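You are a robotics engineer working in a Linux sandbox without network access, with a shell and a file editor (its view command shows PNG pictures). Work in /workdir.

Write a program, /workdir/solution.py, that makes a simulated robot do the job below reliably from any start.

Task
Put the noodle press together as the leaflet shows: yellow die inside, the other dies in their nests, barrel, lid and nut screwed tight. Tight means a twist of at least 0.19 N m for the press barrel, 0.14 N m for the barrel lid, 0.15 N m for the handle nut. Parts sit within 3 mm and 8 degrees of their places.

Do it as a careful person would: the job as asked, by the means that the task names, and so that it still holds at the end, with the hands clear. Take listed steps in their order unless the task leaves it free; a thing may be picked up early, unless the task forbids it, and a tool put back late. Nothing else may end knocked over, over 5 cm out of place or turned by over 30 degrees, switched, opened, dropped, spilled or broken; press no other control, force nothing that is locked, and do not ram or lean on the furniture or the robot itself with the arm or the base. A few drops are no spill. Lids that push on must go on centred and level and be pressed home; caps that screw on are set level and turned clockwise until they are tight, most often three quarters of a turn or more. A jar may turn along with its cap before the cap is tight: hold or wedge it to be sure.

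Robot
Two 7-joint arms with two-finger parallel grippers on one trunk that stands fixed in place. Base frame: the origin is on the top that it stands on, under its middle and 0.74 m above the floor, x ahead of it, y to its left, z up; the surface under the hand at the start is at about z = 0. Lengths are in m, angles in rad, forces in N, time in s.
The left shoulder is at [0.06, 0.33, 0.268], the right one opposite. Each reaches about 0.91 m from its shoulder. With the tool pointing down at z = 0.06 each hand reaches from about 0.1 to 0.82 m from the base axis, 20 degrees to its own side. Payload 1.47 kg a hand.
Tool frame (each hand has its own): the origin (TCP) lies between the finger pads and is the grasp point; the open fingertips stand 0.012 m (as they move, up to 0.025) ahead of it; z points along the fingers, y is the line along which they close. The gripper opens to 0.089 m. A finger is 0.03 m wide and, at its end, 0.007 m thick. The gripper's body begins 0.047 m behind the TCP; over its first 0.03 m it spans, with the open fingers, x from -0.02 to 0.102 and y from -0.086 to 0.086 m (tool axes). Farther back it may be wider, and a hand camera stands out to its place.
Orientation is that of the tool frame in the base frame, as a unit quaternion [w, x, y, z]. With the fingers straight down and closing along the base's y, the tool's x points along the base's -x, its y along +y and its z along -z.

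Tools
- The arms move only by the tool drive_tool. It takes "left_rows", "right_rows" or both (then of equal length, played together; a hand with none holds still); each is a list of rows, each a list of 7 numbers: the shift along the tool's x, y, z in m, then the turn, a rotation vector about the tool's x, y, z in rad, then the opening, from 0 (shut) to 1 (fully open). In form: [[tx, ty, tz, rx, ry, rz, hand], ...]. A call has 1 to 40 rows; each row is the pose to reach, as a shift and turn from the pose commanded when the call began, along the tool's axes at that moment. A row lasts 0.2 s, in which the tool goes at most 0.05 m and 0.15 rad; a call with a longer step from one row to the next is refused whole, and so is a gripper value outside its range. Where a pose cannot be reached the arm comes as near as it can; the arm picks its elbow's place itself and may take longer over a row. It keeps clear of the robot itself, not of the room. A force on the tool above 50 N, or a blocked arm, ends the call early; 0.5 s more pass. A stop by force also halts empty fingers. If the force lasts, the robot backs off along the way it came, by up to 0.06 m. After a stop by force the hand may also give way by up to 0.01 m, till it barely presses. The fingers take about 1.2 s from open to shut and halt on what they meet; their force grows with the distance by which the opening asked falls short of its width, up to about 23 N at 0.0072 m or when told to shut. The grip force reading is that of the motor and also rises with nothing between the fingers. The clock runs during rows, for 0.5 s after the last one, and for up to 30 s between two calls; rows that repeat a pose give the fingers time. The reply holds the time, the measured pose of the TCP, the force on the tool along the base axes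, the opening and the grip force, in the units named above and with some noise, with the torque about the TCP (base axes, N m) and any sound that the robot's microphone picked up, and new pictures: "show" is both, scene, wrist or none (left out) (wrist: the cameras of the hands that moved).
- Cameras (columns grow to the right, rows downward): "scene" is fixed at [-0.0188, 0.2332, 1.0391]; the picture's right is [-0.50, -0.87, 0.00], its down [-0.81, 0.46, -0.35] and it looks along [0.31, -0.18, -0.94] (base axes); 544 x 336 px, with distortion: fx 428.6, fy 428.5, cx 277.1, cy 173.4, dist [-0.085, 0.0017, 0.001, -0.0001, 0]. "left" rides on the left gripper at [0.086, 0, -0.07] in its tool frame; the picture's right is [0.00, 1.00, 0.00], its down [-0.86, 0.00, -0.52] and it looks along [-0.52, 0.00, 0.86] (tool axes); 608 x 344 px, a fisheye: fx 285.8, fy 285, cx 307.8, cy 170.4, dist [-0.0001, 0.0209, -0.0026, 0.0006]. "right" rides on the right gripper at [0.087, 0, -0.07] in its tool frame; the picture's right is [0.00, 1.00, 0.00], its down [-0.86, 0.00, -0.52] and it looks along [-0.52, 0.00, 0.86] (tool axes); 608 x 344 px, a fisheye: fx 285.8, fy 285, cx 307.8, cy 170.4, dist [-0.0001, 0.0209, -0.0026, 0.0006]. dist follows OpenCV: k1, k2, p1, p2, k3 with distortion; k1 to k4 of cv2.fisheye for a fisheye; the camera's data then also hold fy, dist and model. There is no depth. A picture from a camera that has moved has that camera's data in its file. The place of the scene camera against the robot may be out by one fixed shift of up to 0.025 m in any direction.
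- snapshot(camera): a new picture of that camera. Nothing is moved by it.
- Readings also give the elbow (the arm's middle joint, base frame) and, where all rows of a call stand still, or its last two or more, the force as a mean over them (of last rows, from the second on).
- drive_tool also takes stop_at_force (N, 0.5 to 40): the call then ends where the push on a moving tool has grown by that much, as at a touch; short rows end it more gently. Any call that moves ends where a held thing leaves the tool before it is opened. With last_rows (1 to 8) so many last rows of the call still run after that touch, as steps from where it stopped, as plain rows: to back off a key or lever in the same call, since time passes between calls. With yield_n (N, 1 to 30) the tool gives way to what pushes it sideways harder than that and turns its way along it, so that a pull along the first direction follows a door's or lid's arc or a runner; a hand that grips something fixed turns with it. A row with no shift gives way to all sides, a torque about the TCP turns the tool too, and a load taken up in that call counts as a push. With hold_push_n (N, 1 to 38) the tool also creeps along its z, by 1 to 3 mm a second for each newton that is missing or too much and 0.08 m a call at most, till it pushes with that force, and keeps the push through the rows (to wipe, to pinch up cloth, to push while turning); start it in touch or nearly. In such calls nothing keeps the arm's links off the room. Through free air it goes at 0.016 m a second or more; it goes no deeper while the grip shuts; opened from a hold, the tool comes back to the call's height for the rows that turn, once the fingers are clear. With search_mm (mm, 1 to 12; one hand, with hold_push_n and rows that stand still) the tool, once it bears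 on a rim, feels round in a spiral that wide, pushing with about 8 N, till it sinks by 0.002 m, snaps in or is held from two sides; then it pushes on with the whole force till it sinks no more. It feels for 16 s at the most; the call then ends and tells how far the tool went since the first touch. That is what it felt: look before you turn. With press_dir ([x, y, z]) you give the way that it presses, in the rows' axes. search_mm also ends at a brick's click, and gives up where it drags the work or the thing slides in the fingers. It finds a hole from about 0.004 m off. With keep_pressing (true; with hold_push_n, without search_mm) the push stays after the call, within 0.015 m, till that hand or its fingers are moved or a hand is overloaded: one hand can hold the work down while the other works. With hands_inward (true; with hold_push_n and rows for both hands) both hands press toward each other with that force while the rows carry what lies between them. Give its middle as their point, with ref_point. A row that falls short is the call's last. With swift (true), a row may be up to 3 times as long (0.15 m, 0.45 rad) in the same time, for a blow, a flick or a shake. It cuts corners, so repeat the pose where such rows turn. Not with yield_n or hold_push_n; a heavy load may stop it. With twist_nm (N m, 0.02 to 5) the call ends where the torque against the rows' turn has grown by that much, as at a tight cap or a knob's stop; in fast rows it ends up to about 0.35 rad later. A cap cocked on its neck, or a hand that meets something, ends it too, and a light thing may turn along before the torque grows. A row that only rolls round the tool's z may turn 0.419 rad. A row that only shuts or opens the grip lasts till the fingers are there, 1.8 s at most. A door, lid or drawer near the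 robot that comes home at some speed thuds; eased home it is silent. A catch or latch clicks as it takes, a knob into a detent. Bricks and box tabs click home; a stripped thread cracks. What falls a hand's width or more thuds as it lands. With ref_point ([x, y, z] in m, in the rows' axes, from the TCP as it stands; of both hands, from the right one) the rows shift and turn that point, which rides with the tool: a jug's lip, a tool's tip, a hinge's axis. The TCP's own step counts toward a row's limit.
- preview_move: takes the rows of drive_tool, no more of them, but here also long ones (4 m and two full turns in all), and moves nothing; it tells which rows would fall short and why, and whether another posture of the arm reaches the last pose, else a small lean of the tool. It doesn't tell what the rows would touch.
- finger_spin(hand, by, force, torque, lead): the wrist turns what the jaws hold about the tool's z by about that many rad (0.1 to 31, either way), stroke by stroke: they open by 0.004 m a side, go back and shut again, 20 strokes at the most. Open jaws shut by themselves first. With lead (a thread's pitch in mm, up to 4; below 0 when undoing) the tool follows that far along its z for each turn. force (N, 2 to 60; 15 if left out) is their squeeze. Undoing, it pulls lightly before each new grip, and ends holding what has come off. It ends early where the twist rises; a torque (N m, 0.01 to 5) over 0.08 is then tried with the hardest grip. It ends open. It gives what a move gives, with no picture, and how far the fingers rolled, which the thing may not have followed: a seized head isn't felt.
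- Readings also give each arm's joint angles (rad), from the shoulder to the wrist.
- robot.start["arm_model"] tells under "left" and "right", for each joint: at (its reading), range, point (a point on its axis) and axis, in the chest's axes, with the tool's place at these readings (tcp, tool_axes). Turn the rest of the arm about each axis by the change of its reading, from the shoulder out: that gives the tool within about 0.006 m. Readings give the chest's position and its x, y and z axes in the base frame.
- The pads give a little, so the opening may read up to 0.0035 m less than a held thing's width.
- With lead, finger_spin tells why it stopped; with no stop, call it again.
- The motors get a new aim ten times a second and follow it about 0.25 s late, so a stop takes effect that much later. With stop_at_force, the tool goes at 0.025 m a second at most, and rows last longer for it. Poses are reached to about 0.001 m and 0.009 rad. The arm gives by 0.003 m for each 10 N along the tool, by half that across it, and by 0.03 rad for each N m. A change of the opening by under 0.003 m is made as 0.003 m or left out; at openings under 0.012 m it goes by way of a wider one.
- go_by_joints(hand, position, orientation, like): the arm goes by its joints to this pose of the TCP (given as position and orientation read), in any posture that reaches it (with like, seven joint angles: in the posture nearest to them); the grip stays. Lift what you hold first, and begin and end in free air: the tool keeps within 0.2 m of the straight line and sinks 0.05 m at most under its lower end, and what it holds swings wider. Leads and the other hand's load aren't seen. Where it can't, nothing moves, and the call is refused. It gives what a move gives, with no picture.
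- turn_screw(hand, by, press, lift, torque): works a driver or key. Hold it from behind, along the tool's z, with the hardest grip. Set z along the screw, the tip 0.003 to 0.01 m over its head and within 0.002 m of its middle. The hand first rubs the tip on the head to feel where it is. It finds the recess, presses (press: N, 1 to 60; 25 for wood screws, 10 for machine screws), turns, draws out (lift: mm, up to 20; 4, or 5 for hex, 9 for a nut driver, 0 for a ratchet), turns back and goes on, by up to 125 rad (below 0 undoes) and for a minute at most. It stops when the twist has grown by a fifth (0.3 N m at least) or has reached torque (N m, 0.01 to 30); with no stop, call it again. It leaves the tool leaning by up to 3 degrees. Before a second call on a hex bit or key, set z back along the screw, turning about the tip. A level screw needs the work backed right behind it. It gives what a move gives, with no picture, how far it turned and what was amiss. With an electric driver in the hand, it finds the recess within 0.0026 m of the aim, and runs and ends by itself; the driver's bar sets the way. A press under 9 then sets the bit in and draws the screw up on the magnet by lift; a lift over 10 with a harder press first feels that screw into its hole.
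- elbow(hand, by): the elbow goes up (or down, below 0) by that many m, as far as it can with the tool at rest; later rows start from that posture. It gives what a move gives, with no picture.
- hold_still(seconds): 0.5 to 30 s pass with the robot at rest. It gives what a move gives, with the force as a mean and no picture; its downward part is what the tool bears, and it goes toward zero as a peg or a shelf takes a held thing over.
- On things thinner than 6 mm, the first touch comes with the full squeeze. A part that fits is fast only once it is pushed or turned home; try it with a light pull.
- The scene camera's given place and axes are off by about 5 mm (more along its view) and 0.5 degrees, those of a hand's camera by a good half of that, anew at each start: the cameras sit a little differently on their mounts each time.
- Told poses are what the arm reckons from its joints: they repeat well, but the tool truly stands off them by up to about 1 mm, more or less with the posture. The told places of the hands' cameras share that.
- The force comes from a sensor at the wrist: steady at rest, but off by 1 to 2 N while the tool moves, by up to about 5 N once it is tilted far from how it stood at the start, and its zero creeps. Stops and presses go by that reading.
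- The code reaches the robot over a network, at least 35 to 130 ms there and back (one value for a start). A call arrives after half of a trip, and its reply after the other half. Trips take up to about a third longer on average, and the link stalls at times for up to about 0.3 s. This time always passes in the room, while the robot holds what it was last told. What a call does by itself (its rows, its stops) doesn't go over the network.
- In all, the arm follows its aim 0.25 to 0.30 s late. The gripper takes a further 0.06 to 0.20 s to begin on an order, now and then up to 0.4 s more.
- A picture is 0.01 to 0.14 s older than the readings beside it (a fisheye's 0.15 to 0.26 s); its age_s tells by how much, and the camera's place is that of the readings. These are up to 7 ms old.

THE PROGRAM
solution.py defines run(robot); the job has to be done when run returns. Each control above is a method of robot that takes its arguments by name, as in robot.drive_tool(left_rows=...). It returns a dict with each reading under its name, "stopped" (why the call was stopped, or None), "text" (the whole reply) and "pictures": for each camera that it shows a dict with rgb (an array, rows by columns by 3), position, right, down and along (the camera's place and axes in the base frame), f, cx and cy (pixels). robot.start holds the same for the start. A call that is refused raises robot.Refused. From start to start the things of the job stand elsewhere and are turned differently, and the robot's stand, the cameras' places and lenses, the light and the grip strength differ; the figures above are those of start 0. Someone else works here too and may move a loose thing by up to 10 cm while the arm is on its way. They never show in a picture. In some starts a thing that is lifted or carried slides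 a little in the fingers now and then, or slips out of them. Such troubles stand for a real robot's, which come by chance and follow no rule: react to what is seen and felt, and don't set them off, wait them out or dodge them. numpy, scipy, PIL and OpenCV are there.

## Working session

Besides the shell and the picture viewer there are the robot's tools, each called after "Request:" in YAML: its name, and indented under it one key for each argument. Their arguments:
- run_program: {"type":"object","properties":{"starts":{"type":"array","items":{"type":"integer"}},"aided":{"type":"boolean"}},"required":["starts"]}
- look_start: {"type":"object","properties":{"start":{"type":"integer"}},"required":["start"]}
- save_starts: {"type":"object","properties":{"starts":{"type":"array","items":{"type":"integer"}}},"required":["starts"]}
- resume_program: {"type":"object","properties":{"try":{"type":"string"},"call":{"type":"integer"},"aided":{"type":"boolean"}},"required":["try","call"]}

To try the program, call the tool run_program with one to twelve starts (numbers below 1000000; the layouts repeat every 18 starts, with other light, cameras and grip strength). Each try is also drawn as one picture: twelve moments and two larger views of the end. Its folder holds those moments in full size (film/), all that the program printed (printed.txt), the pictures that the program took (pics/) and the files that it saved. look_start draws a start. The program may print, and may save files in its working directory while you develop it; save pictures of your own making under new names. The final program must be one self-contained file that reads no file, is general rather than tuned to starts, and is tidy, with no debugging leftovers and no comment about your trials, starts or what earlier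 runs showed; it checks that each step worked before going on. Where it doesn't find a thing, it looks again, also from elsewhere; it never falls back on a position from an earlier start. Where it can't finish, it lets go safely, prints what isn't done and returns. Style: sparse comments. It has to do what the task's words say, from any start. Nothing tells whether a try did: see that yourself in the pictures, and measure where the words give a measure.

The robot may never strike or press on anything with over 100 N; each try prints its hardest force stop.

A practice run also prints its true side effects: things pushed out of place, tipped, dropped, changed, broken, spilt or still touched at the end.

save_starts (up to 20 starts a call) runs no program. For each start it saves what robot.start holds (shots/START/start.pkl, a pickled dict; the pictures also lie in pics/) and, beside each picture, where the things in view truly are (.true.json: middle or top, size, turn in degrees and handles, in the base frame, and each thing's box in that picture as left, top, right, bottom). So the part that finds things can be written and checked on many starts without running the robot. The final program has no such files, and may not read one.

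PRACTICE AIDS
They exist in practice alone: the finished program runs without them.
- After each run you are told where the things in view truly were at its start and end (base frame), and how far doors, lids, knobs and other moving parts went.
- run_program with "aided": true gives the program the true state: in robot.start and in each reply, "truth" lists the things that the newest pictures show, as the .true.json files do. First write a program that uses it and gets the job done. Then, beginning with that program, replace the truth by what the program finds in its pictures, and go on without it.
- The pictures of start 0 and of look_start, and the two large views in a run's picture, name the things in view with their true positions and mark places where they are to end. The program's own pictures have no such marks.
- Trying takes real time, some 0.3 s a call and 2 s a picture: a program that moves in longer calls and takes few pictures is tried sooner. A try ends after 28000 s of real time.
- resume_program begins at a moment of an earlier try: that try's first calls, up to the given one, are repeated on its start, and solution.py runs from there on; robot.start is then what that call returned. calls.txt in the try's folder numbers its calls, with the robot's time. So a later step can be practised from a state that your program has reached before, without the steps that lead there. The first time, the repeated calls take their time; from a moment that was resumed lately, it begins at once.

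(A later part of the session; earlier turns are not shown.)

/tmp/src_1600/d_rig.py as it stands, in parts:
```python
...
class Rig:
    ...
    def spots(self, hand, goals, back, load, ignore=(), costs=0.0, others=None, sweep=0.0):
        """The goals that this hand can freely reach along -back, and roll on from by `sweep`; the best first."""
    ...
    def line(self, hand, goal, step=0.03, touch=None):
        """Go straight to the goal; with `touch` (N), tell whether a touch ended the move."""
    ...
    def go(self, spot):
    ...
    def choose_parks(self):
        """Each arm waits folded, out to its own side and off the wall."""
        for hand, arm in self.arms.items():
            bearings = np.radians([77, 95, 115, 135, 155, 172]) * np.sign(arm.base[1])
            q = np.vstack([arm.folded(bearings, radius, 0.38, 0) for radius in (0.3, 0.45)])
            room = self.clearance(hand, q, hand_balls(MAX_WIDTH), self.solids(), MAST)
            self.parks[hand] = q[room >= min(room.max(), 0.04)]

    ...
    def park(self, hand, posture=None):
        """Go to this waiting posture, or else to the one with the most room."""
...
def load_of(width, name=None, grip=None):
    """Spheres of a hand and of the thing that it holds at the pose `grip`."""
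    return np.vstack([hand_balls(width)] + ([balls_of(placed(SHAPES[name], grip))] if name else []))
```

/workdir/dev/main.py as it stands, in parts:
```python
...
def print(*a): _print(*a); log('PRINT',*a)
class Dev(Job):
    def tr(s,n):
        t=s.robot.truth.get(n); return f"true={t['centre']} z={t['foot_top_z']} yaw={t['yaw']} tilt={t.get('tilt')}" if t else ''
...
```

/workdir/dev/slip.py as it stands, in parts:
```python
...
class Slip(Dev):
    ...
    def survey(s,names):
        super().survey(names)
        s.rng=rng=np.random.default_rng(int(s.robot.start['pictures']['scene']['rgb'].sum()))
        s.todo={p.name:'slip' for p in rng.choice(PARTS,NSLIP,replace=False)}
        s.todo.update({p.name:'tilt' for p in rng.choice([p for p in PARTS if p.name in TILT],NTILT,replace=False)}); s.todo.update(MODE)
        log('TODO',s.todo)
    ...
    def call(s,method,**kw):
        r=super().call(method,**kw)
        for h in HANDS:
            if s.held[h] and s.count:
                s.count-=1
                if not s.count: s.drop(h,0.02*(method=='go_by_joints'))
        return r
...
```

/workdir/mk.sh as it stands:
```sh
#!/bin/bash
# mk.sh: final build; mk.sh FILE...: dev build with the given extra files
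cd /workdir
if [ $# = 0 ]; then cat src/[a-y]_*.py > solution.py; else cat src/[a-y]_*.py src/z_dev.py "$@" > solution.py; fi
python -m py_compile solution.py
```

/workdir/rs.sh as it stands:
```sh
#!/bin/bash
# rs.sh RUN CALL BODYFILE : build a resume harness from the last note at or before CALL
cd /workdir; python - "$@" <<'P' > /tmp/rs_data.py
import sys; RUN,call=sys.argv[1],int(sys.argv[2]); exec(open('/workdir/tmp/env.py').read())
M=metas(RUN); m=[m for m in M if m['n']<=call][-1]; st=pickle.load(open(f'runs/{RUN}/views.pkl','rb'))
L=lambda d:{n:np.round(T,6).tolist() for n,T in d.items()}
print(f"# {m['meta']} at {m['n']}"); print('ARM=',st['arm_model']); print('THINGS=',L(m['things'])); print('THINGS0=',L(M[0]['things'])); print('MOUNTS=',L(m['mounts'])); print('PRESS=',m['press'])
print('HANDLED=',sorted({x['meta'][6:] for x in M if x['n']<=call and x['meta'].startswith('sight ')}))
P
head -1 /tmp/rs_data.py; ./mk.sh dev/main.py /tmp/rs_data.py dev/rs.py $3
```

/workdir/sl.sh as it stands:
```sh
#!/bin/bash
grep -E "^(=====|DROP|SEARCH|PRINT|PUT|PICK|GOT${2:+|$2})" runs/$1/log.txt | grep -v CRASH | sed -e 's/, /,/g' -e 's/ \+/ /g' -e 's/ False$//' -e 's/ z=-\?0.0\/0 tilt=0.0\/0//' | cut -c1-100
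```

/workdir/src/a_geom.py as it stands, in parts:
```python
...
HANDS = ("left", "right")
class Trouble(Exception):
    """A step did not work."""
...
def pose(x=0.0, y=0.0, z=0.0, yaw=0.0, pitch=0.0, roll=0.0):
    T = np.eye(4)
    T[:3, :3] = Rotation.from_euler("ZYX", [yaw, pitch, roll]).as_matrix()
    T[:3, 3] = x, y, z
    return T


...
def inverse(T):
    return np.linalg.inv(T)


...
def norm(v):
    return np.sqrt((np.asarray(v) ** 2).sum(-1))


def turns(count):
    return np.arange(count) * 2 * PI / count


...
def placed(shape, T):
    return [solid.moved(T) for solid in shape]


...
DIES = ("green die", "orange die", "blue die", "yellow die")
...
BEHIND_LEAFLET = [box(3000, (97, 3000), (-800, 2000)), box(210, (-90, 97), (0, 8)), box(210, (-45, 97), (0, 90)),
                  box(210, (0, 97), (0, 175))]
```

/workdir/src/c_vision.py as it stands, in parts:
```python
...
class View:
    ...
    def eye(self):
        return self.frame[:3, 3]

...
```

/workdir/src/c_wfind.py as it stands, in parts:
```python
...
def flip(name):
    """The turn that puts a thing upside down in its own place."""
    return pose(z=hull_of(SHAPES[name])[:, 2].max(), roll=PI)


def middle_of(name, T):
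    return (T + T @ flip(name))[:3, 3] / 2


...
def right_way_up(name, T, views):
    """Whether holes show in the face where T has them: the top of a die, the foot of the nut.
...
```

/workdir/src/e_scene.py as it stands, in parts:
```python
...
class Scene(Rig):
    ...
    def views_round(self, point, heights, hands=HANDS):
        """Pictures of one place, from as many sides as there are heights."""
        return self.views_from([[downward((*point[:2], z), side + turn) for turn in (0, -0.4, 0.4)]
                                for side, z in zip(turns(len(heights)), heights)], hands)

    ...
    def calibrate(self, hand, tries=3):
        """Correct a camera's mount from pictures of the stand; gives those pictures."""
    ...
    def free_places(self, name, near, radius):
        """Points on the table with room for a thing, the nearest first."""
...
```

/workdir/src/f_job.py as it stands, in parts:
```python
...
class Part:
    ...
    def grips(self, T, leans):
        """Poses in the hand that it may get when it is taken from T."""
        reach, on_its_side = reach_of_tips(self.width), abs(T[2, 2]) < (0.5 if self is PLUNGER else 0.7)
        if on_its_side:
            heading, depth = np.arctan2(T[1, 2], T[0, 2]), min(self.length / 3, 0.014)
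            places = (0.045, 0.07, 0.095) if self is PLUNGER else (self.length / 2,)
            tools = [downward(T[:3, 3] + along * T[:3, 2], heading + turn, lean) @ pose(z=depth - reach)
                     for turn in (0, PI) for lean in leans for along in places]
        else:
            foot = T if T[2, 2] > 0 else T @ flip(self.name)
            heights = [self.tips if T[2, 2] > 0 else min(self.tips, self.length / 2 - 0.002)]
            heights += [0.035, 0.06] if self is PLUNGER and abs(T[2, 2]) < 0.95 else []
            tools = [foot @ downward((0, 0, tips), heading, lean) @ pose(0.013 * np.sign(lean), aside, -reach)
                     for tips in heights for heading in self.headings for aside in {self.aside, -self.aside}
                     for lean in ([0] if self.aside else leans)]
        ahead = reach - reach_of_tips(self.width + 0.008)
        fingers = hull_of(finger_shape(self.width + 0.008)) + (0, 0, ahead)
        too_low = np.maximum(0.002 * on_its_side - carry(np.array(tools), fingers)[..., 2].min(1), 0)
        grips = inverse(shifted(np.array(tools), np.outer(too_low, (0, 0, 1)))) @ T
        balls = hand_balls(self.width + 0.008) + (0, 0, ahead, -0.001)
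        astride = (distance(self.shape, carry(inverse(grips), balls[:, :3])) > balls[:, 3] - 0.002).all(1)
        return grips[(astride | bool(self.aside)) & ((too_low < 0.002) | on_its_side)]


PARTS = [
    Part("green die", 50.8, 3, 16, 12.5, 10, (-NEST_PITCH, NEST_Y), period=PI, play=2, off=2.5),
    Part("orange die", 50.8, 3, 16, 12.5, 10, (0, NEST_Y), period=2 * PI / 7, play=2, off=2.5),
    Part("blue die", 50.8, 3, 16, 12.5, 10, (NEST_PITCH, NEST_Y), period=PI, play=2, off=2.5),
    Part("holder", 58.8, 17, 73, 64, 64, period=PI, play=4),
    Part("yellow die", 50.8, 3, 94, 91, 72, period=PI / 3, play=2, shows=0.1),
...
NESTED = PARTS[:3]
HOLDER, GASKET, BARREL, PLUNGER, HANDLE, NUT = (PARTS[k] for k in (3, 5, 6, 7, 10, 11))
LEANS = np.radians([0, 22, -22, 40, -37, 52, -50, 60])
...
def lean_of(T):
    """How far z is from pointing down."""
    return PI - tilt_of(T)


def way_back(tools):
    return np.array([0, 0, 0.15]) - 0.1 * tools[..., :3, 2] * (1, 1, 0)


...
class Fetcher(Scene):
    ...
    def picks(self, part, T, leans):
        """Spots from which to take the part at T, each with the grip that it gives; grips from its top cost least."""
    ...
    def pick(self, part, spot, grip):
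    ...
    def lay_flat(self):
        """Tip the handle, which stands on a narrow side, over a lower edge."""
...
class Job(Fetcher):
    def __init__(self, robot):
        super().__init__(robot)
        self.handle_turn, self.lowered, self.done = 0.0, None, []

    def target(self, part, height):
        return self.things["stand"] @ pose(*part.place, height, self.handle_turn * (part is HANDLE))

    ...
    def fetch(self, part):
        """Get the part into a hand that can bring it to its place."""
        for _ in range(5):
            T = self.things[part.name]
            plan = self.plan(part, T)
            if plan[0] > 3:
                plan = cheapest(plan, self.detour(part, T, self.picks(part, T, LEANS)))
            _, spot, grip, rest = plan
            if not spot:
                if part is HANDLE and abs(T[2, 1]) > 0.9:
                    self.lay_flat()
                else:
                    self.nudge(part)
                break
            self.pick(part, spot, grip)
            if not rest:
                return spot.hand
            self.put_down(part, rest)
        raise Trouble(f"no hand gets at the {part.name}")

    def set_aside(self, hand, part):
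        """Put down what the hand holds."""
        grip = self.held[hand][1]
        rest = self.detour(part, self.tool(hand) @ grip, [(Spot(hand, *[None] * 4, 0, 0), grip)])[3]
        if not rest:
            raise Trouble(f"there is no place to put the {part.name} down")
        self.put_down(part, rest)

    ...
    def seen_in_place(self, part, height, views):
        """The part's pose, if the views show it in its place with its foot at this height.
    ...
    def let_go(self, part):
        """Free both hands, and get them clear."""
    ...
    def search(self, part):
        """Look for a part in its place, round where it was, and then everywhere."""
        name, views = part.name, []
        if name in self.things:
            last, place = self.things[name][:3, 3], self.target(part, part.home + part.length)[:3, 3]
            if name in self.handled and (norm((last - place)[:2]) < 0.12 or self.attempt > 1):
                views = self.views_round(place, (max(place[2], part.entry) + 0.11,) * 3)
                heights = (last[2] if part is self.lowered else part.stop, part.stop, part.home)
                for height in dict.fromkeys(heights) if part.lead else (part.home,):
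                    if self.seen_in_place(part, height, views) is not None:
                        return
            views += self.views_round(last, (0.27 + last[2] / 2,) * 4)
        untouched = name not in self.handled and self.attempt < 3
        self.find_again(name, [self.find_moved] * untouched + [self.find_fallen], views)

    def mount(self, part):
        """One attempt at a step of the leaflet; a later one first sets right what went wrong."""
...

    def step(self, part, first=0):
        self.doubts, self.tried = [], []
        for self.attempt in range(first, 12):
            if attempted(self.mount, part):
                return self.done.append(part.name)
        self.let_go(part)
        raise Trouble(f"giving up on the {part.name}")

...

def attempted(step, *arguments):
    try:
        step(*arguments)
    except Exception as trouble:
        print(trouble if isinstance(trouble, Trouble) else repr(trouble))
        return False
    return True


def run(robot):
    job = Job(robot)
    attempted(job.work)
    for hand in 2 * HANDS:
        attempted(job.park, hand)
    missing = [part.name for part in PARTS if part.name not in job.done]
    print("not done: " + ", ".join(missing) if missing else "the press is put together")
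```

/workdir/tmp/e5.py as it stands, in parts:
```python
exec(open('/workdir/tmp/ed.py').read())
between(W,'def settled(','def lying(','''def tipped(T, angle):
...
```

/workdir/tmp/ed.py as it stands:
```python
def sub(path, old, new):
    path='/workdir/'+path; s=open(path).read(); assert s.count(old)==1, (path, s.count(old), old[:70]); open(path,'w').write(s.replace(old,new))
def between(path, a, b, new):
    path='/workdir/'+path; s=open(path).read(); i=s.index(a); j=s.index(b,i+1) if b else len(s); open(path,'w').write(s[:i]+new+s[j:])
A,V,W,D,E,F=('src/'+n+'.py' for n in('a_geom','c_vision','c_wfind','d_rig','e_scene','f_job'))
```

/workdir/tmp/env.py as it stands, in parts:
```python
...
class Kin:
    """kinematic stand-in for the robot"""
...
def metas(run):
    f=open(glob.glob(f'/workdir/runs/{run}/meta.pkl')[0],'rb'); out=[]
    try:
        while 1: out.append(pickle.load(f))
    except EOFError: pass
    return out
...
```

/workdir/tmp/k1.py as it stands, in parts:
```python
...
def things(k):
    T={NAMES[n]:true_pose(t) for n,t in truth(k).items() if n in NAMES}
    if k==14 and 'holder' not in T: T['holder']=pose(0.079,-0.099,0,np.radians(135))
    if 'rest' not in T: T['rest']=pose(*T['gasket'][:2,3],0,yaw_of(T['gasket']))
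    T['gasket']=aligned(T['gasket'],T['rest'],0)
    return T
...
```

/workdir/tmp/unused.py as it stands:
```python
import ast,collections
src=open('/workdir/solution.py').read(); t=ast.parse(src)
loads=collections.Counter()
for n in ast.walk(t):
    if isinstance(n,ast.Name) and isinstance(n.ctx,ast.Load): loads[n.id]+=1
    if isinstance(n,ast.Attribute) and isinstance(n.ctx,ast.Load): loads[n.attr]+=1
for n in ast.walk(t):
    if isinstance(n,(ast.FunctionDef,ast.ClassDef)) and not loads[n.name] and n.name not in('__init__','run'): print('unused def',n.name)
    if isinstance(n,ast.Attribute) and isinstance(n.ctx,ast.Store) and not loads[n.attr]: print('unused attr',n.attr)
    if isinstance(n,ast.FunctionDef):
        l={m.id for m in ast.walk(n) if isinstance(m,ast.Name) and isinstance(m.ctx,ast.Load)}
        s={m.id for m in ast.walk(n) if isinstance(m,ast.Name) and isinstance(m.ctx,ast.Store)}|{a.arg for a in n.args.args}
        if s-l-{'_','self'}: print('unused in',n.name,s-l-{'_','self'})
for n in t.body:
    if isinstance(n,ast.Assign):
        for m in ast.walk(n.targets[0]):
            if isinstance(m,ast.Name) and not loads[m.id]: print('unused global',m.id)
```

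View /workdir/tmp/a.png

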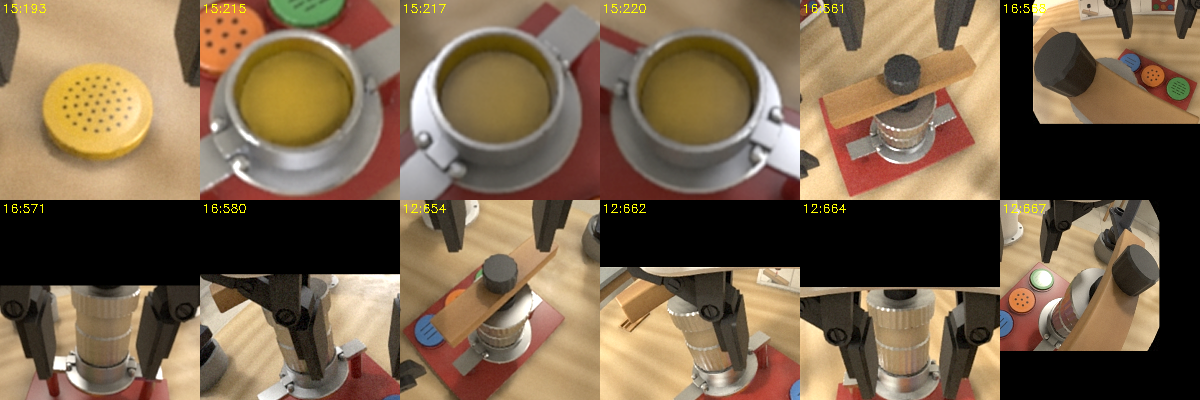

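```bash
cd /workdir && cp -r src tmp/src_060 && cat > /tmp/e.py <<'E'
exec(open('/workdir/tmp/ed.py').read())
sub(F,'HOLDER, GASKET, BARREL, PLUNGER, HANDLE, NUT = (PARTS[k] for k in (3, 5, 6, 7, 10, 11))','HOLDER, YELLOW_DIE, GASKET, BARREL, PLUNGER, _, _, HANDLE, NUT = PARTS[3:]')
sub(F,'''            heights += [0.035, 0.06] if self is PLUNGER and abs(T[2, 2]) < 0.95 else []
''','''            heights += [0.035, 0.06] if self is PLUNGER and abs(T[2, 2]) < 0.95 else []
            if self in NESTED and abs(foot[2, 3] - self.home) < 0.002:
                heights = [self.tips + self.stop - self.home]
''')
sub(F,'''        self.handle_turn, self.lowered, self.done = 0.0, None, []
''','''        self.handle_turn, self.lowered, self.done = 0.0, None, []
        self.attempts = dict.fromkeys(PARTS, 0)
''')
sub(F,'''                    self.lay_flat()
                else:''','''                    self.lay_flat()
                elif part is YELLOW_DIE and norm(middle_of(part.name, T) - self.target(part, 0.08)[:3, 3]) < 0.02:
                    self.empty_holder()
                else:''')
sub(F,'''    def set_aside(self, hand, part):''','''    def tipping_plans(self):
        """Ways to take the holder from the side and roll it over, low above the table."""
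        T = self.things["holder"]
        places = self.free_places("holder", T[:3, 3], 0.07)[:4]
        for lean in (1.2, 1.05) if places else ():
            for (spot, grip), roll in itertools.product(self.picks(HOLDER, T, [lean])[:6], (2.8, -2.8)):
                tools = np.array([pose(*point, 0.06, yaw) @ inverse(grip) for point in places for yaw in turns(12)])
                load = load_of(HOLDER.width, "holder", grip)
                for over in self.spots(spot.hand, tools, way_back(tools), load, ["holder"], sweep=roll)[:1]:
                    yield spot, grip, over, roll

    def empty_holder(self):
        """The fingers cannot reach a die inside the holder; take that off again and tip the die out."""
        for spot, grip, over, roll in itertools.islice(self.tipping_plans(), 1):
            self.undo(HOLDER)
            self.pick(HOLDER, spot, grip)
            self.go(over)
            if not self.line(over.hand, over.goal, touch=10):
                self.line(over.hand, over.goal @ pose(yaw=roll))
                self.hold_still(1.0)
                self.line(over.hand, over.goal)
                self.things["yellow die"] = pose(*over.goal[:2, 3])
            raise Trouble("the yellow die had to be tipped out of the holder")

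    def set_aside(self, hand, part):''')
sub(F,'                self.hold_still(1.0)\n','                self.call("hold_still", seconds=1.0)\n')
sub(F,'''                    if self.seen_in_place(part, height, views) is not None:
                        return
''','''                    if self.seen_in_place(part, height, views) is not None:
                        fell_in = name in DIES and part is not self.lowered
                        if fell_in and not right_way_up(name, self.things[name], views):
                            self.press.remove(name)
                            self.things[name] = self.things[name] @ flip(name)
                        return
''')
between(F,'    def step(self, part, first=0):','\n\ndef attempted','''    def undo(self, part):
        self.press.remove(part.name)
        self.done.remove(part)

    def build(self):
        """Work at the first step that is not done, until all are."""
        while len(self.done) < len(PARTS):
            part = next(part for part in PARTS if part not in self.done)
            self.attempt = self.attempts[part]
            self.attempts[part] += 1
            if self.attempt == 12:
                self.let_go(part)
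                raise Trouble(f"giving up on the {part.name}")
            if attempted(self.mount, part):
                self.done.append(part)
                self.doubts, self.tried = [], []

    def work(self):
        self.survey([part.name for part in PARTS])
        self.build()
        # Something that fell may have jolted a die out of its nest.
        self.attempt = 0
        views = self.views_round(self.target(NESTED[1], 0)[:3, 3], (0.21,) * 4)
        for part in NESTED:
            if self.seen_in_place(part, part.home, views) is None:
                self.undo(part)
        self.build()
''')
sub(F,'if part.name not in job.done]','if part not in job.done]')
E
python /tmp/e.py && cat > /tmp/p8.py <<'E'
exec(open('/workdir/tmp/env.py').read())
seen={}
for d in sorted(glob.glob('/workdir/runs/0[45]*/meta.pkl')):
    run=d.split('/')[-2]; k=int(run.split('start')[1])%18
    M=metas(run)
    if M and M[0]['meta']=='surveyed' and len(M[0]['things'])>=15: seen[k]=M[0]['things']
for k in map(int,sys.argv[1:]):
    if k not in seen: print(k,'none'); continue
    s=Job(Kin(k)); s.things=dict(seen[k]); s.walls=placed(BEHIND_LEAFLET,s.things['leaflet']); s.choose_parks()
    s.spread=Delaunay([T[:2,3] for T in s.things.values()]+[a.base for a in s.arms.values()]); s.attempt=1
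    n=[]
    for p in PARTS[:5]:
        s.things[p.name]=s.target(p,p.home)
        if p in NESTED:
            T=s.things[p.name]@flip(p.name); n.append(len(s.picks(p,T,LEANS)))
    s.things['yellow die']=s.things['yellow die']@flip('yellow die')
    t=time.time(); y=len(s.picks(YELLOW_DIE,s.things['yellow die'],LEANS)); r=next(s.tipping_plans(),None)
    print(k,'nest picks',n,'yellow picks',y,r and (r[0].hand,round(r[0].cost,1),round(np.degrees(lean_of(r[0].goal))),round(r[2].cost,1),r[2].goal[:3,3].round(2).tolist(),r[3]),round(time.time()-t,1),flush=True)
E
OMP_NUM_THREADS=1 timeout 150 python /tmp/p8.py $(seq 0 17)
```

```text
0 nest picks [107, 44, 75] yellow picks 132 ('left', np.float64(2.5), 69, np.float64(1.1), [0.37, 0.26, 0.1], 2.8) 2.3
1 nest picks [81, 51, 101] yellow picks 117 ('right', np.float64(2.3), 69, np.float64(1.1), [0.17, -0.03, 0.1], 2.8) 2.5
2 nest picks [98, 59, 119] yellow picks 85 ('right', np.float64(2.5), 69, np.float64(0.8), [0.35, 0.08, 0.1], 2.8) 2.4
3 nest picks [103, 45, 92] yellow picks 126 ('left', np.float64(2.8), 69, np.float64(1.3), [0.38, 0.29, 0.1], 2.8) 2.6
4 nest picks [57, 27, 83] yellow picks 122 ('right', np.float64(2.3), 69, np.float64(0.9), [0.29, 0.08, 0.1], 2.8) 2.8
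5 nest picks [115, 48, 88] yellow picks 130 ('right', np.float64(2.6), 69, np.float64(0.8), [0.27, 0.35, 0.1], 2.8) 2.6
6 nest picks [104, 39, 80] yellow picks 118 ('right', np.float64(2.8), 69, np.float64(1.0), [0.23, 0.02, 0.1], 2.8) 2.6
7 nest picks [129, 69, 104] yellow picks 99 ('right', np.float64(2.8), 69, np.float64(0.9), [0.42, 0.32, 0.1], 2.8) 2.2
8 nest picks [129, 63, 112] yellow picks 114 ('left', np.float64(2.6), 69, np.float64(0.9), [0.46, 0.23, 0.1], 2.8) 2.7
9 nest picks [119, 56, 84] yellow picks 128 ('right', np.float64(3.6), 69, np.float64(1.0), [0.17, 0.0, 0.1], 2.8) 2.6
10 nest picks [108, 63, 118] yellow picks 112 ('right', np.float64(2.4), 69, np.float64(1.0), [0.2, -0.08, 0.1], 2.8) 2.3
11 nest picks [119, 45, 82] yellow picks 123 ('left', np.float64(2.7), 69, np.float64(0.9), [0.49, 0.17, 0.1], 2.8) 2.9
12 nest picks [102, 53, 105] yellow picks 119 ('right', np.float64(2.3), 69, np.float64(1.0), [0.23, 0.03, 0.1], 2.8) 2.6
13 nest picks [129, 64, 109] yellow picks 126 ('right', np.float64(2.5), 69, np.float64(1.0), [0.32, 0.26, 0.1], 2.8) 2.6
14 nest picks [95, 51, 102] yellow picks 98 ('right', np.float64(2.4), 69, np.float64(0.9), [0.52, -0.37, 0.1], 2.8) 2.4
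15 nest picks [121, 56, 105] yellow picks 125 ('left', np.float64(2.7), 69, np.float64(1.0), [0.29, 0.2, 0.1], 2.8) 2.7
16 nest picks [108, 51, 116] yellow picks 111 ('left', np.float64(2.6), 69, np.float64(1.1), [0.47, 0.44, 0.1], 2.8) 2.7
17 nest picks [93, 41, 79] yellow picks 115 ('left', np.float64(2.4), 69, np.float64(1.3), [0.42, 0.08, 0.1], 2.8) 2.4
```

```bash
cd /workdir && cat > /tmp/e.py <<'E'
exec(open('/workdir/tmp/ed.py').read())
sub(F,'''                elif part is YELLOW_DIE and norm(middle_of(part.name, T) - self.target(part, 0.08)[:3, 3]) < 0.02:
                    self.empty_holder()
''','')
sub(F,'''            T = self.things[part.name]
            plan = self.plan(part, T)
''','''            T = self.things[part.name]
            if part is YELLOW_DIE and norm(middle_of(part.name, T) - self.target(part, 0.08)[:3, 3]) < 0.017:
                self.empty_holder()
                raise Trouble("the yellow die lay wrongly in the holder")
            plan = self.plan(part, T)
''')
between(F,'    def tipping_plans(self):','    def set_aside(self','''    def tipping_plan(self):
        """A way to take the holder from the side and roll it over, low above the table."""
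        T = self.things["holder"]
        places = self.free_places("holder", T[:3, 3], 0.07)[:4]
        for lean in (1.2, 1.05) if places else ():
            for (spot, grip), roll in itertools.product(self.picks(HOLDER, T, [lean])[:6], (2.8, -2.8)):
                tools = np.array([pose(*point, 0.05, yaw) @ inverse(grip) for point in places for yaw in turns(12)])
                load = load_of(HOLDER.width, "holder", grip)
                for over in self.spots(spot.hand, tools, way_back(tools), load, ["holder"], sweep=roll)[:1]:
                    return spot, grip, over, roll
        raise Trouble("there is no room to tip the holder over")

    def empty_holder(self):
        """The fingers cannot reach a die inside the holder; take that off again and tip the die out."""
        spot, grip, over, roll = self.tipping_plan()
        self.undo(HOLDER)
        self.pick(HOLDER, spot, grip)
        self.go(over)
        if not self.line(over.hand, over.goal, touch=10):
            self.line(over.hand, over.goal @ pose(yaw=roll))
            self.call("hold_still", seconds=1.0)
            self.things["yellow die"] = pose(*over.goal[:2, 3])
            self.line(over.hand, over.goal)

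''')
E
python /tmp/e.py; sed -i 's/r=next(s.tipping_plans(),None)/r=s.tipping_plan()/; s/n.append(len(s.picks(p,T,LEANS)))/pass/' /tmp/p8.py; OMP_NUM_THREADS=1 timeout 100 python /tmp/p8.py 2 7 9 14 17 | sed 's/np.float64//g'
ls runs/061_start1015/pics | grep png | awk -F_ '$1>0 && $1<=220' | wc -l; sed -n '178,192p' runs/061_start1015/calls.txt | tr '\n' ';'; echo; python -c "
import json; print({k:v for k,v in json.load(open('runs/061_start1015/pics/220_left.json')).items() if k in('t','time','age_s','call')})"; grep "^=====" runs/051_start133/log.txt | sed -n '5,6p'; grep -c "not where\|slipped" runs/051_start133/log.txt; ./sl.sh 051_start133 | grep -B2 -A2 PRINT | head
```

```text
2 nest picks [] yellow picks 84 ('right', (2.4), 69, (2.2), [0.23, 0.14, 0.09], 2.8) 2.0
7 nest picks [] yellow picks 98 ('left', (2.9), 69, (2.3), [0.43, 0.32, 0.09], 2.8) 2.5
9 nest picks [] yellow picks 126 ('right', (3.3), 69, (2.3), [0.55, -0.4, 0.09], 2.8) 2.9
14 nest picks [] yellow picks 98 ('right', (2.4), 69, (2.3), [0.44, -0.34, 0.09], 2.8) 2.6
17 nest picks [] yellow picks 115 ('left', (2.3), 69, (2.6), [0.42, 0.08, 0.09], 2.8) 2.5
41
178 367.9 s go_by_joints;179 369.4 s go_by_joints;180 371.8 s go_by_joints;181 372.6 s drive_tool;182 376.7 s go_by_joints;183 377.5 s drive_tool;184 379.8 s go_by_joints;185 380.6 s drive_tool;186 390.9 s drive_tool;187 392.8 s go_by_joints;188 394.6 s go_by_joints;189 397.3 s go_by_joints;190 398.9 s drive_tool;191 404.4 s drive_tool;192 405.2 s drive_tool;
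{'age_s': 0.192}
===== yellow die call 154 cpu 54
===== gasket call 181 cpu 58
1
===== nut call 403 cpu 92
PICK nut left 0.3 lean 0
PRINT the nut is not where it was
SEARCH nut err=[-0.4,0.1] yaw=0/-162
PICK nut right 0.3 lean 0
===== tighten nut call 448
PRINT the press is put together
```

```bash
cd /workdir && sed -i 's/pose(\*point, 0.05, yaw) @ inverse(grip)/pose(*point, 0.055, yaw) @ inverse(grip)/' src/f_job.py && cat > /tmp/body.py <<'E'
def resumed(s,P):
    global right_way_up
    for h in HANDS: s.mounts[h][:]=np.eye(4)
    before=s.things['stand']; built={n:s.things[n] for n in s.press[1:]}
    s.calibrate('left'); s.calibrate('right')
    s.things.update({n:s.things['stand']@inverse(before)@T for n,T in built.items()})
    s.press.remove('yellow die'); s.done=PARTS[:4]
    for p in PARTS[:5]: s.attempts[p]=1
    del PARTS[5:]
    rw=right_way_up
    def loud(n,T,v): r=rw(n,T,v); log('GOT side',n,r,len(v)); return r
    right_way_up=loud
    s.build(); print('yellow',s.tr('yellow die'),s.tr('holder'))
    g=PARTS[1]; right_way_up=lambda *a: True
    s.undo(g); s.things[g.name]=s.things[g.name]@flip(g.name); s.attempts[g]=0
    s.build(); print('flipped on purpose',s.tr(g.name))
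    right_way_up=loud; s.undo(g); s.lowered=None; s.attempts[g]=1
    s.build(); print('restored',s.tr(g.name))
    s.views_round(s.things['stand'][:3,3],(0.21,))
    for h in HANDS: s.park(h)
E
./rs.sh 051_start133 181 /tmp/body.py
```

```text
# place gasket at 181
```

Request:
resume_program:
  try: "061_start1015"
  call: 185
  aided: true

```text
start 1015: the program ran to its end; ended at 1571 s after 516 calls; force stops 0; side effects: none; picture: runs/062_start1015/film.png
truly, at the start (base frame, m): press stand middle [0.215, 0.014, 0.04], turned 100.0 degrees; thin noodle die middle [0.239, 0.266, 0.005], turned 131.0 degrees; flat noodle die middle [0.36, 0.389, 0.005], turned 78.0 degrees; thick noodle die middle [0.24, 0.557, 0.005], turned 166.0 degrees; wide noodle die middle [0.452, 0.095, 0.005], turned 149.0 degrees; die holder middle [0.43, 0.228, 0.015], turned -151.0 degrees; barrel gasket middle [0.474, 0.513, 0.017], turned -72.0 degrees; press plunger middle [0.328, -0.399, 0.066], turned 173.0 degrees; buffer ring middle [0.174, -0.168, 0.006], turned -12.0 degrees; press handle middle [0.323, -0.209, 0.008], turned -120.0 degrees; press barrel middle [0.42, -0.017, 0.028], turned 154.0 degrees; barrel lid middle [0.51, -0.208, 0.009], turned -124.0 degrees; handle nut middle [0.493, -0.128, 0.009], turned -158.0 degrees; leaflet middle [0.641, 0.106, 0.133], turned -94.0 degrees; wooden rest middle [0.474, 0.513, 0.007], turned -72.0 degrees
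truly, at the end (base frame, m): press stand middle [0.215, 0.014, 0.04], turned 100.0 degrees; thin noodle die middle [0.179, 0.009, 0.077], turned 96.0 degrees; flat noodle die middle [0.275, -0.04, 0.015], turned 101.0 degrees; thick noodle die middle [0.264, 0.024, 0.015], turned 48.0 degrees; wide noodle die middle [0.252, 0.086, 0.015], turned -80.0 degrees; die holder middle [0.179, 0.008, 0.079], turned -80.0 degrees; barrel gasket middle [0.474, 0.513, 0.017], turned -72.0 degrees; press plunger middle [0.328, -0.399, 0.066], turned 173.0 degrees; buffer ring middle [0.174, -0.168, 0.006], turned -12.0 degrees; press handle middle [0.323, -0.209, 0.008], turned -120.0 degrees; press barrel middle [0.42, -0.017, 0.028], turned 154.0 degrees; barrel lid middle [0.51, -0.208, 0.009], turned -124.0 degrees; handle nut middle [0.493, -0.128, 0.009], turned -158.0 degrees
the yellow die lay wrongly in the holder
the yellow die slipped out
the yellow die slipped out
yellow true=[0.179, 0.009, 0.077] z=[0.072, 0.081] yaw=96.0 tilt=0 true=[0.179, 0.008, 0.079] z=[0.064, 0.094] yaw=-80.0 tilt=0
flipped on purpose true=[0.263, 0.023, 0.015] z=[0.01, 0.019] yaw=-165.0 tilt=180
the fingers did not close on the orange die
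the fingers did not close on the orange die
restored true=[0.264, 0.024, 0.015] z=[0.01, 0.019] yaw=48.0 tilt=0
```

```bash
cd /workdir; grep -E "^(=====|---|SEARCH|PRINT|PUT|PICK|GOT|SIGHT|CHECK|GRIP)" runs/062_start1015/log.txt | sed -e 's/, /,/g' -e 's/ \+/ /g' | cut -c1-105; grep -n "slipped out" -B4 runs/062_start1015/log.txt | sed 's/like=.*//' | cut -c1-150
```

```text
--- again yellow die call 29 cpu 7
CHECK yellow die err=[-0.5,0.0] z=72.0/72 tilt=0.0/180 yaw=100/-61 s=0.28 off [-0.2,0.6] true=[0.179,0.00
GOT side yellow die False 3
SEARCH yellow die err=[-0.2,-0.5] z=80.2/72 tilt=180.0/180 yaw=100/-61 False
PICK holder right 2.7 lean 69
GOT side holder True 1
SIGHT holder err=[0.8,-0.6] z=64.0/64 tilt=0.0/0 yaw=100/-80 s=0.55
GOT side holder True 1
SIGHT holder err=[1.0,0.0] z=64.0/64 tilt=0.0/0 yaw=99/-80 s=0.57
PRINT the yellow die lay wrongly in the holder
--- again holder call 75 cpu 10
PUT holder 2.0 [0.4357 0.1364 0.0425]
PICK holder right 0.2 lean 0
GOT side holder True 1
SIGHT holder err=[0.1,0.3] z=0.0/0 tilt=0.0/0 yaw=91/-89 s=0.41
GOT side holder True 1
SIGHT holder err=[0.5,-0.0] z=0.0/0 tilt=0.0/0 yaw=90/-89 s=0.39
GRIP holder err=[0.9,-0.9] z=108.9/109 tilt=0.1/0 yaw=101/-78 s=0.36 ch [-0.9] free s=0.36 [-0.6,0.5,0.3]
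CHECK holder err=[-0.3,-0.3] z=64.0/64 tilt=0.0/0 yaw=100/-80 s=0.33 off [-0.0,1.2] true=[0.179,0.009,0.0
--- again yellow die call 103 cpu 17
CHECK yellow die err=[-380.6,-380.9] z=72.0/0 tilt=0.0/0 yaw=105/-50 s=0.04 off [-0.2,3.8] true=[0.558,0.
GOT side yellow die True 4
GOT side yellow die True 4
SEARCH yellow die err=[-1.3,0.0] z=0.0/0 tilt=0.0/0 yaw=-110/-50 False
PICK yellow die left 0.6 lean 0
GOT side yellow die True 1
SIGHT yellow die err=[-1.7,0.4] z=0.0/0 tilt=0.0/0 yaw=-50/-50 s=0.77
GOT side yellow die True 1
SIGHT yellow die err=[-1.5,-0.0] z=0.0/0 tilt=0.0/0 yaw=9/-50 s=0.71
PRINT the yellow die slipped out
--- again yellow die call 169 cpu 28
CHECK yellow die err=[-380.7,-384.2] z=72.0/0 tilt=0.0/0 yaw=102/-25 s=0.03 off [-1.1,0.8] true=[0.558,0.
GOT side yellow die True 4
GOT side yellow die True 4
SEARCH yellow die err=[-1.1,-0.3] z=0.0/0 tilt=0.0/0 yaw=154/-25 False
PICK yellow die left 0.6 lean 0
GOT side yellow die True 1
SIGHT yellow die err=[-0.6,-0.6] z=-0.0/0 tilt=0.0/0 yaw=-146/-25 s=0.75
GOT side yellow die True 1
SIGHT yellow die err=[-0.6,-0.6] z=0.0/0 tilt=0.0/0 yaw=-24/-25 s=0.75
PRINT the yellow die slipped out
--- again yellow die call 222 cpu 39
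CHECK yellow die err=[-234.4,-91.2] z=72.0/0 tilt=0.0/0 yaw=102/-120 s=0.03 off [-0.9,1.5] true=[0.411,0.
GOT side yellow die True 4
GOT side yellow die True 4
SEARCH yellow die err=[-0.8,0.4] z=0.0/0 tilt=0.0/0 yaw=119/-120 False
PICK yellow die left 0.5 lean 0
GOT side yellow die True 1
SIGHT yellow die err=[-1.4,0.5] z=-0.0/0 tilt=0.0/0 yaw=-60/-120 s=0.74
GOT side yellow die True 1
SIGHT yellow die err=[-1.0,0.6] z=0.0/0 tilt=0.0/0 yaw=-60/-120 s=0.71
GRIP yellow die err=[-1.2,-0.2] z=129.9/129 tilt=0.5/0 yaw=161/97 s=0.67 ch [2.5] free s=0.67 [2.1,0.6,-0
CHECK yellow die err=[1.6,-0.4] z=72.0/72 tilt=0.0/0 yaw=100/96 s=0.27 off [2.9,0.7] true=[0.179,0.009,0.
PRINT yellow true=[0.179,0.009,0.077] z=[0.072,0.081] yaw=96.0 tilt=0 true=[0.179,0.008,0.079] z=[0.064,0
===== orange die call 288 cpu 52
PICK orange die right 5.6 lean 60
SIGHT orange die err=[0.8,-0.1] z=18.2/10 tilt=180.0/0 yaw=109/155 s=0.70
SIGHT orange die err=[0.5,-0.7] z=18.2/10 tilt=180.0/0 yaw=102/155 s=0.74
PUT orange die 4.2 [0.3779 0.2309 0.0445]
PICK orange die left 0.5 lean 37
SIGHT orange die err=[-1.9,-0.4] z=25.5/-9 tilt=90.0/90 yaw=-68/-68 s=0.63
SIGHT orange die err=[-1.9,-0.4] z=25.5/-9 tilt=90.0/90 yaw=113/-68 s=0.74
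PUT orange die 0.7 [0.4111 0.1611 0.022 ]
PICK orange die right 0.3 lean 0
SIGHT orange die err=[-0.4,0.7] z=-0.0/11 tilt=0.0/180 yaw=-129/-162 s=0.48
SIGHT orange die err=[-0.2,0.4] z=-0.0/11 tilt=0.0/180 yaw=-50/-162 s=0.46
GRIP orange die err=[0.8,-0.6] z=52.9/52 tilt=0.2/180 yaw=-54/-166 s=0.47 ch [1.2] free s=0.47 [1.4,-0.9,
CHECK orange die err=[0.1,0.2] z=10.0/10 tilt=0.0/180 yaw=100/-165 s=0.57 off [0.1,0.3] true=[0.263,0.023
PRINT flipped on purpose true=[0.263,0.023,0.015] z=[0.01,0.019] yaw=-165.0 tilt=180
--- again orange die call 357 cpu 110
CHECK orange die err=[0.1,0.8] z=10.0/10 tilt=0.0/180 yaw=100/-165 s=0.50 off [0.9,0.4] true=[0.263,0.023
GOT side orange die False 3
SEARCH orange die err=[-0.8,0.4] z=18.2/10 tilt=180.0/180 yaw=100/-165 False
PICK orange die right 6.1 lean 60
GOT side orange die True 1
SIGHT orange die err=[0.5,0.6] z=18.2/10 tilt=180.0/180 yaw=-151/-165 s=0.70
GOT side orange die True 1
SIGHT orange die err=[0.7,0.0] z=18.2/10 tilt=180.0/180 yaw=48/-165 s=0.75
PRINT the fingers did not close on the orange die
--- again orange die call 390 cpu 160
CHECK orange die err=[-0.7,0.8] z=10.0/10 tilt=0.0/180 yaw=101/-165 s=0.59 off [0.3,0.5] true=[0.263,0.02
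GOT side orange die False 3
SEARCH orange die err=[-1.0,0.2] z=18.2/10 tilt=180.0/180 yaw=100/-165 False
PICK orange die left 6.1 lean 60
GOT side orange die True 1
SIGHT orange die err=[-0.1,1.3] z=18.2/10 tilt=180.0/180 yaw=109/-165 s=0.80
GOT side orange die True 1
SIGHT orange die err=[-0.1,1.3] z=18.2/10 tilt=180.0/180 yaw=-67/-165 s=0.82
PRINT the fingers did not close on the orange die
--- again orange die call 416 cpu 200
CHECK orange die err=[0.3,-0.2] z=10.0/10 tilt=0.0/180 yaw=97/-164 s=0.45 off [-0.2,0.7] true=[0.263,0.02
GOT side orange die False 3
SEARCH orange die err=[0.5,-0.9] z=18.2/10 tilt=180.0/180 yaw=100/-164 False
PICK orange die left 6.2 lean 60
GOT side orange die True 1
SIGHT orange die err=[0.0,1.0] z=18.2/10 tilt=180.0/180 yaw=-20/-164 s=0.78
GOT side orange die True 1
SIGHT orange die err=[-0.4,0.8] z=18.2/10 tilt=180.0/180 yaw=128/-164 s=0.81
PUT orange die 4.3 [0.4169 0.1669 0.0445]
PICK orange die left 1.0 lean 37
SIGHT orange die err=[-0.4,0.5] z=25.4/-10 tilt=90.0/90 yaw=136/-45 s=0.80
SIGHT orange die err=[0.1,0.7] z=25.4/-10 tilt=90.0/90 yaw=136/-45 s=0.82
PUT orange die 0.8 [0.406 0.2254 0.022 ]
PICK orange die right 0.6 lean 0
GOT side orange die True 1
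SIGHT orange die err=[0.4,-0.3] z=-0.0/0 tilt=0.0/0 yaw=53/156 s=0.55
GOT side orange die True 1
SIGHT orange die err=[0.3,-0.3] z=0.0/0 tilt=0.0/0 yaw=53/156 s=0.54
GRIP orange die err=[0.4,-0.0] z=52.7/52 tilt=0.2/0 yaw=-54/49 s=0.45 ch [1.1] free s=0.45 [1.2,-1.1,-0.2
CHECK orange die err=[-0.2,-0.7] z=10.0/10 tilt=0.0/0 yaw=101/48 s=0.57 off [0.4,0.6] true=[0.264,0.024,0
PRINT restored true=[0.264,0.024,0.015] z=[0.01,0.019] yaw=48.0 tilt=0
200-SIGHT yellow die err=[-1.5, -0.0] z=0.0/0 tilt=0.0/0 yaw=9/-50 s=0.71
201-#167 drive l t=723.2 p=[0.5562, 0.3931, 0.0255] F=[-0.4, -0.2, 0.4] w=0.0644 g=0.1 q7=-0.075 Tz=0.02 {'stop_at_force': 8}  
202-#168 drive l t=725.2 p=[0.5562, 0.3931, 0.0257] F=[-0.5, -0.5, 0.6] w=0.0508 g=27.4 q7=-0.075 Tz=0.02   
203-#169 drive l t=727.0 p=[0.5562, 0.3931, 0.1753] F=[-0.5, -0.1, -0.2] w=0.043 g=0.1 q7=-0.079 Tz=0.01  stopped in row 6 (left hand): the held thing
204:PRINT the yellow die slipped out
--
266-#219 drive l t=823.4 p=[0.5575, 0.3926, 0.0254] F=[-0.6, -0.3, 0.0] w=0.0651 g=0.0 q7=2.334 Tz=0.01 {'stop_at_force': 8}  
267-#220 drive l t=825.6 p=[0.5574, 0.3926, 0.0257] F=[-0.5, -0.4, 0.3] w=0.0508 g=27.4 q7=2.335 Tz=0.01   
268-#221 drive l t=827.4 p=[0.5563, 0.3924, 0.1755] F=[-0.8, -0.5, 0.2] w=0.0508 g=27.0 q7=2.485 Tz=0.01   
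269-#222 go_by l t=830.3 p=[0.4163, 0.1054, 0.1833] F=[-0.6, 0.1, 0.0] w=0.0427 g=0.0 q7=1.145 Tz=0.03 dq=0.018  stopped (left hand): the held thing l
270:PRINT the yellow die slipped out
```

```bash
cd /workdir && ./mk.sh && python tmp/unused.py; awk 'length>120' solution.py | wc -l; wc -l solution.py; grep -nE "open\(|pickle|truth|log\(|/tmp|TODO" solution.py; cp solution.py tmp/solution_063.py
```

```text
unused global _
unused global _
0
1981 solution.py
370:        like = norm((np.log(pixels / tint) @ TO_TONE)[:, 1:]) < 0.13
610:    return np.exp((np.log((image + 0.1) / 1.1) @ TO_TONE - middle) ** 2 @ (-0.5 / spread ** 2))
742:    grey = np.log(sample(view.image, view.project(grid)).mean(2) + 0.05)
```

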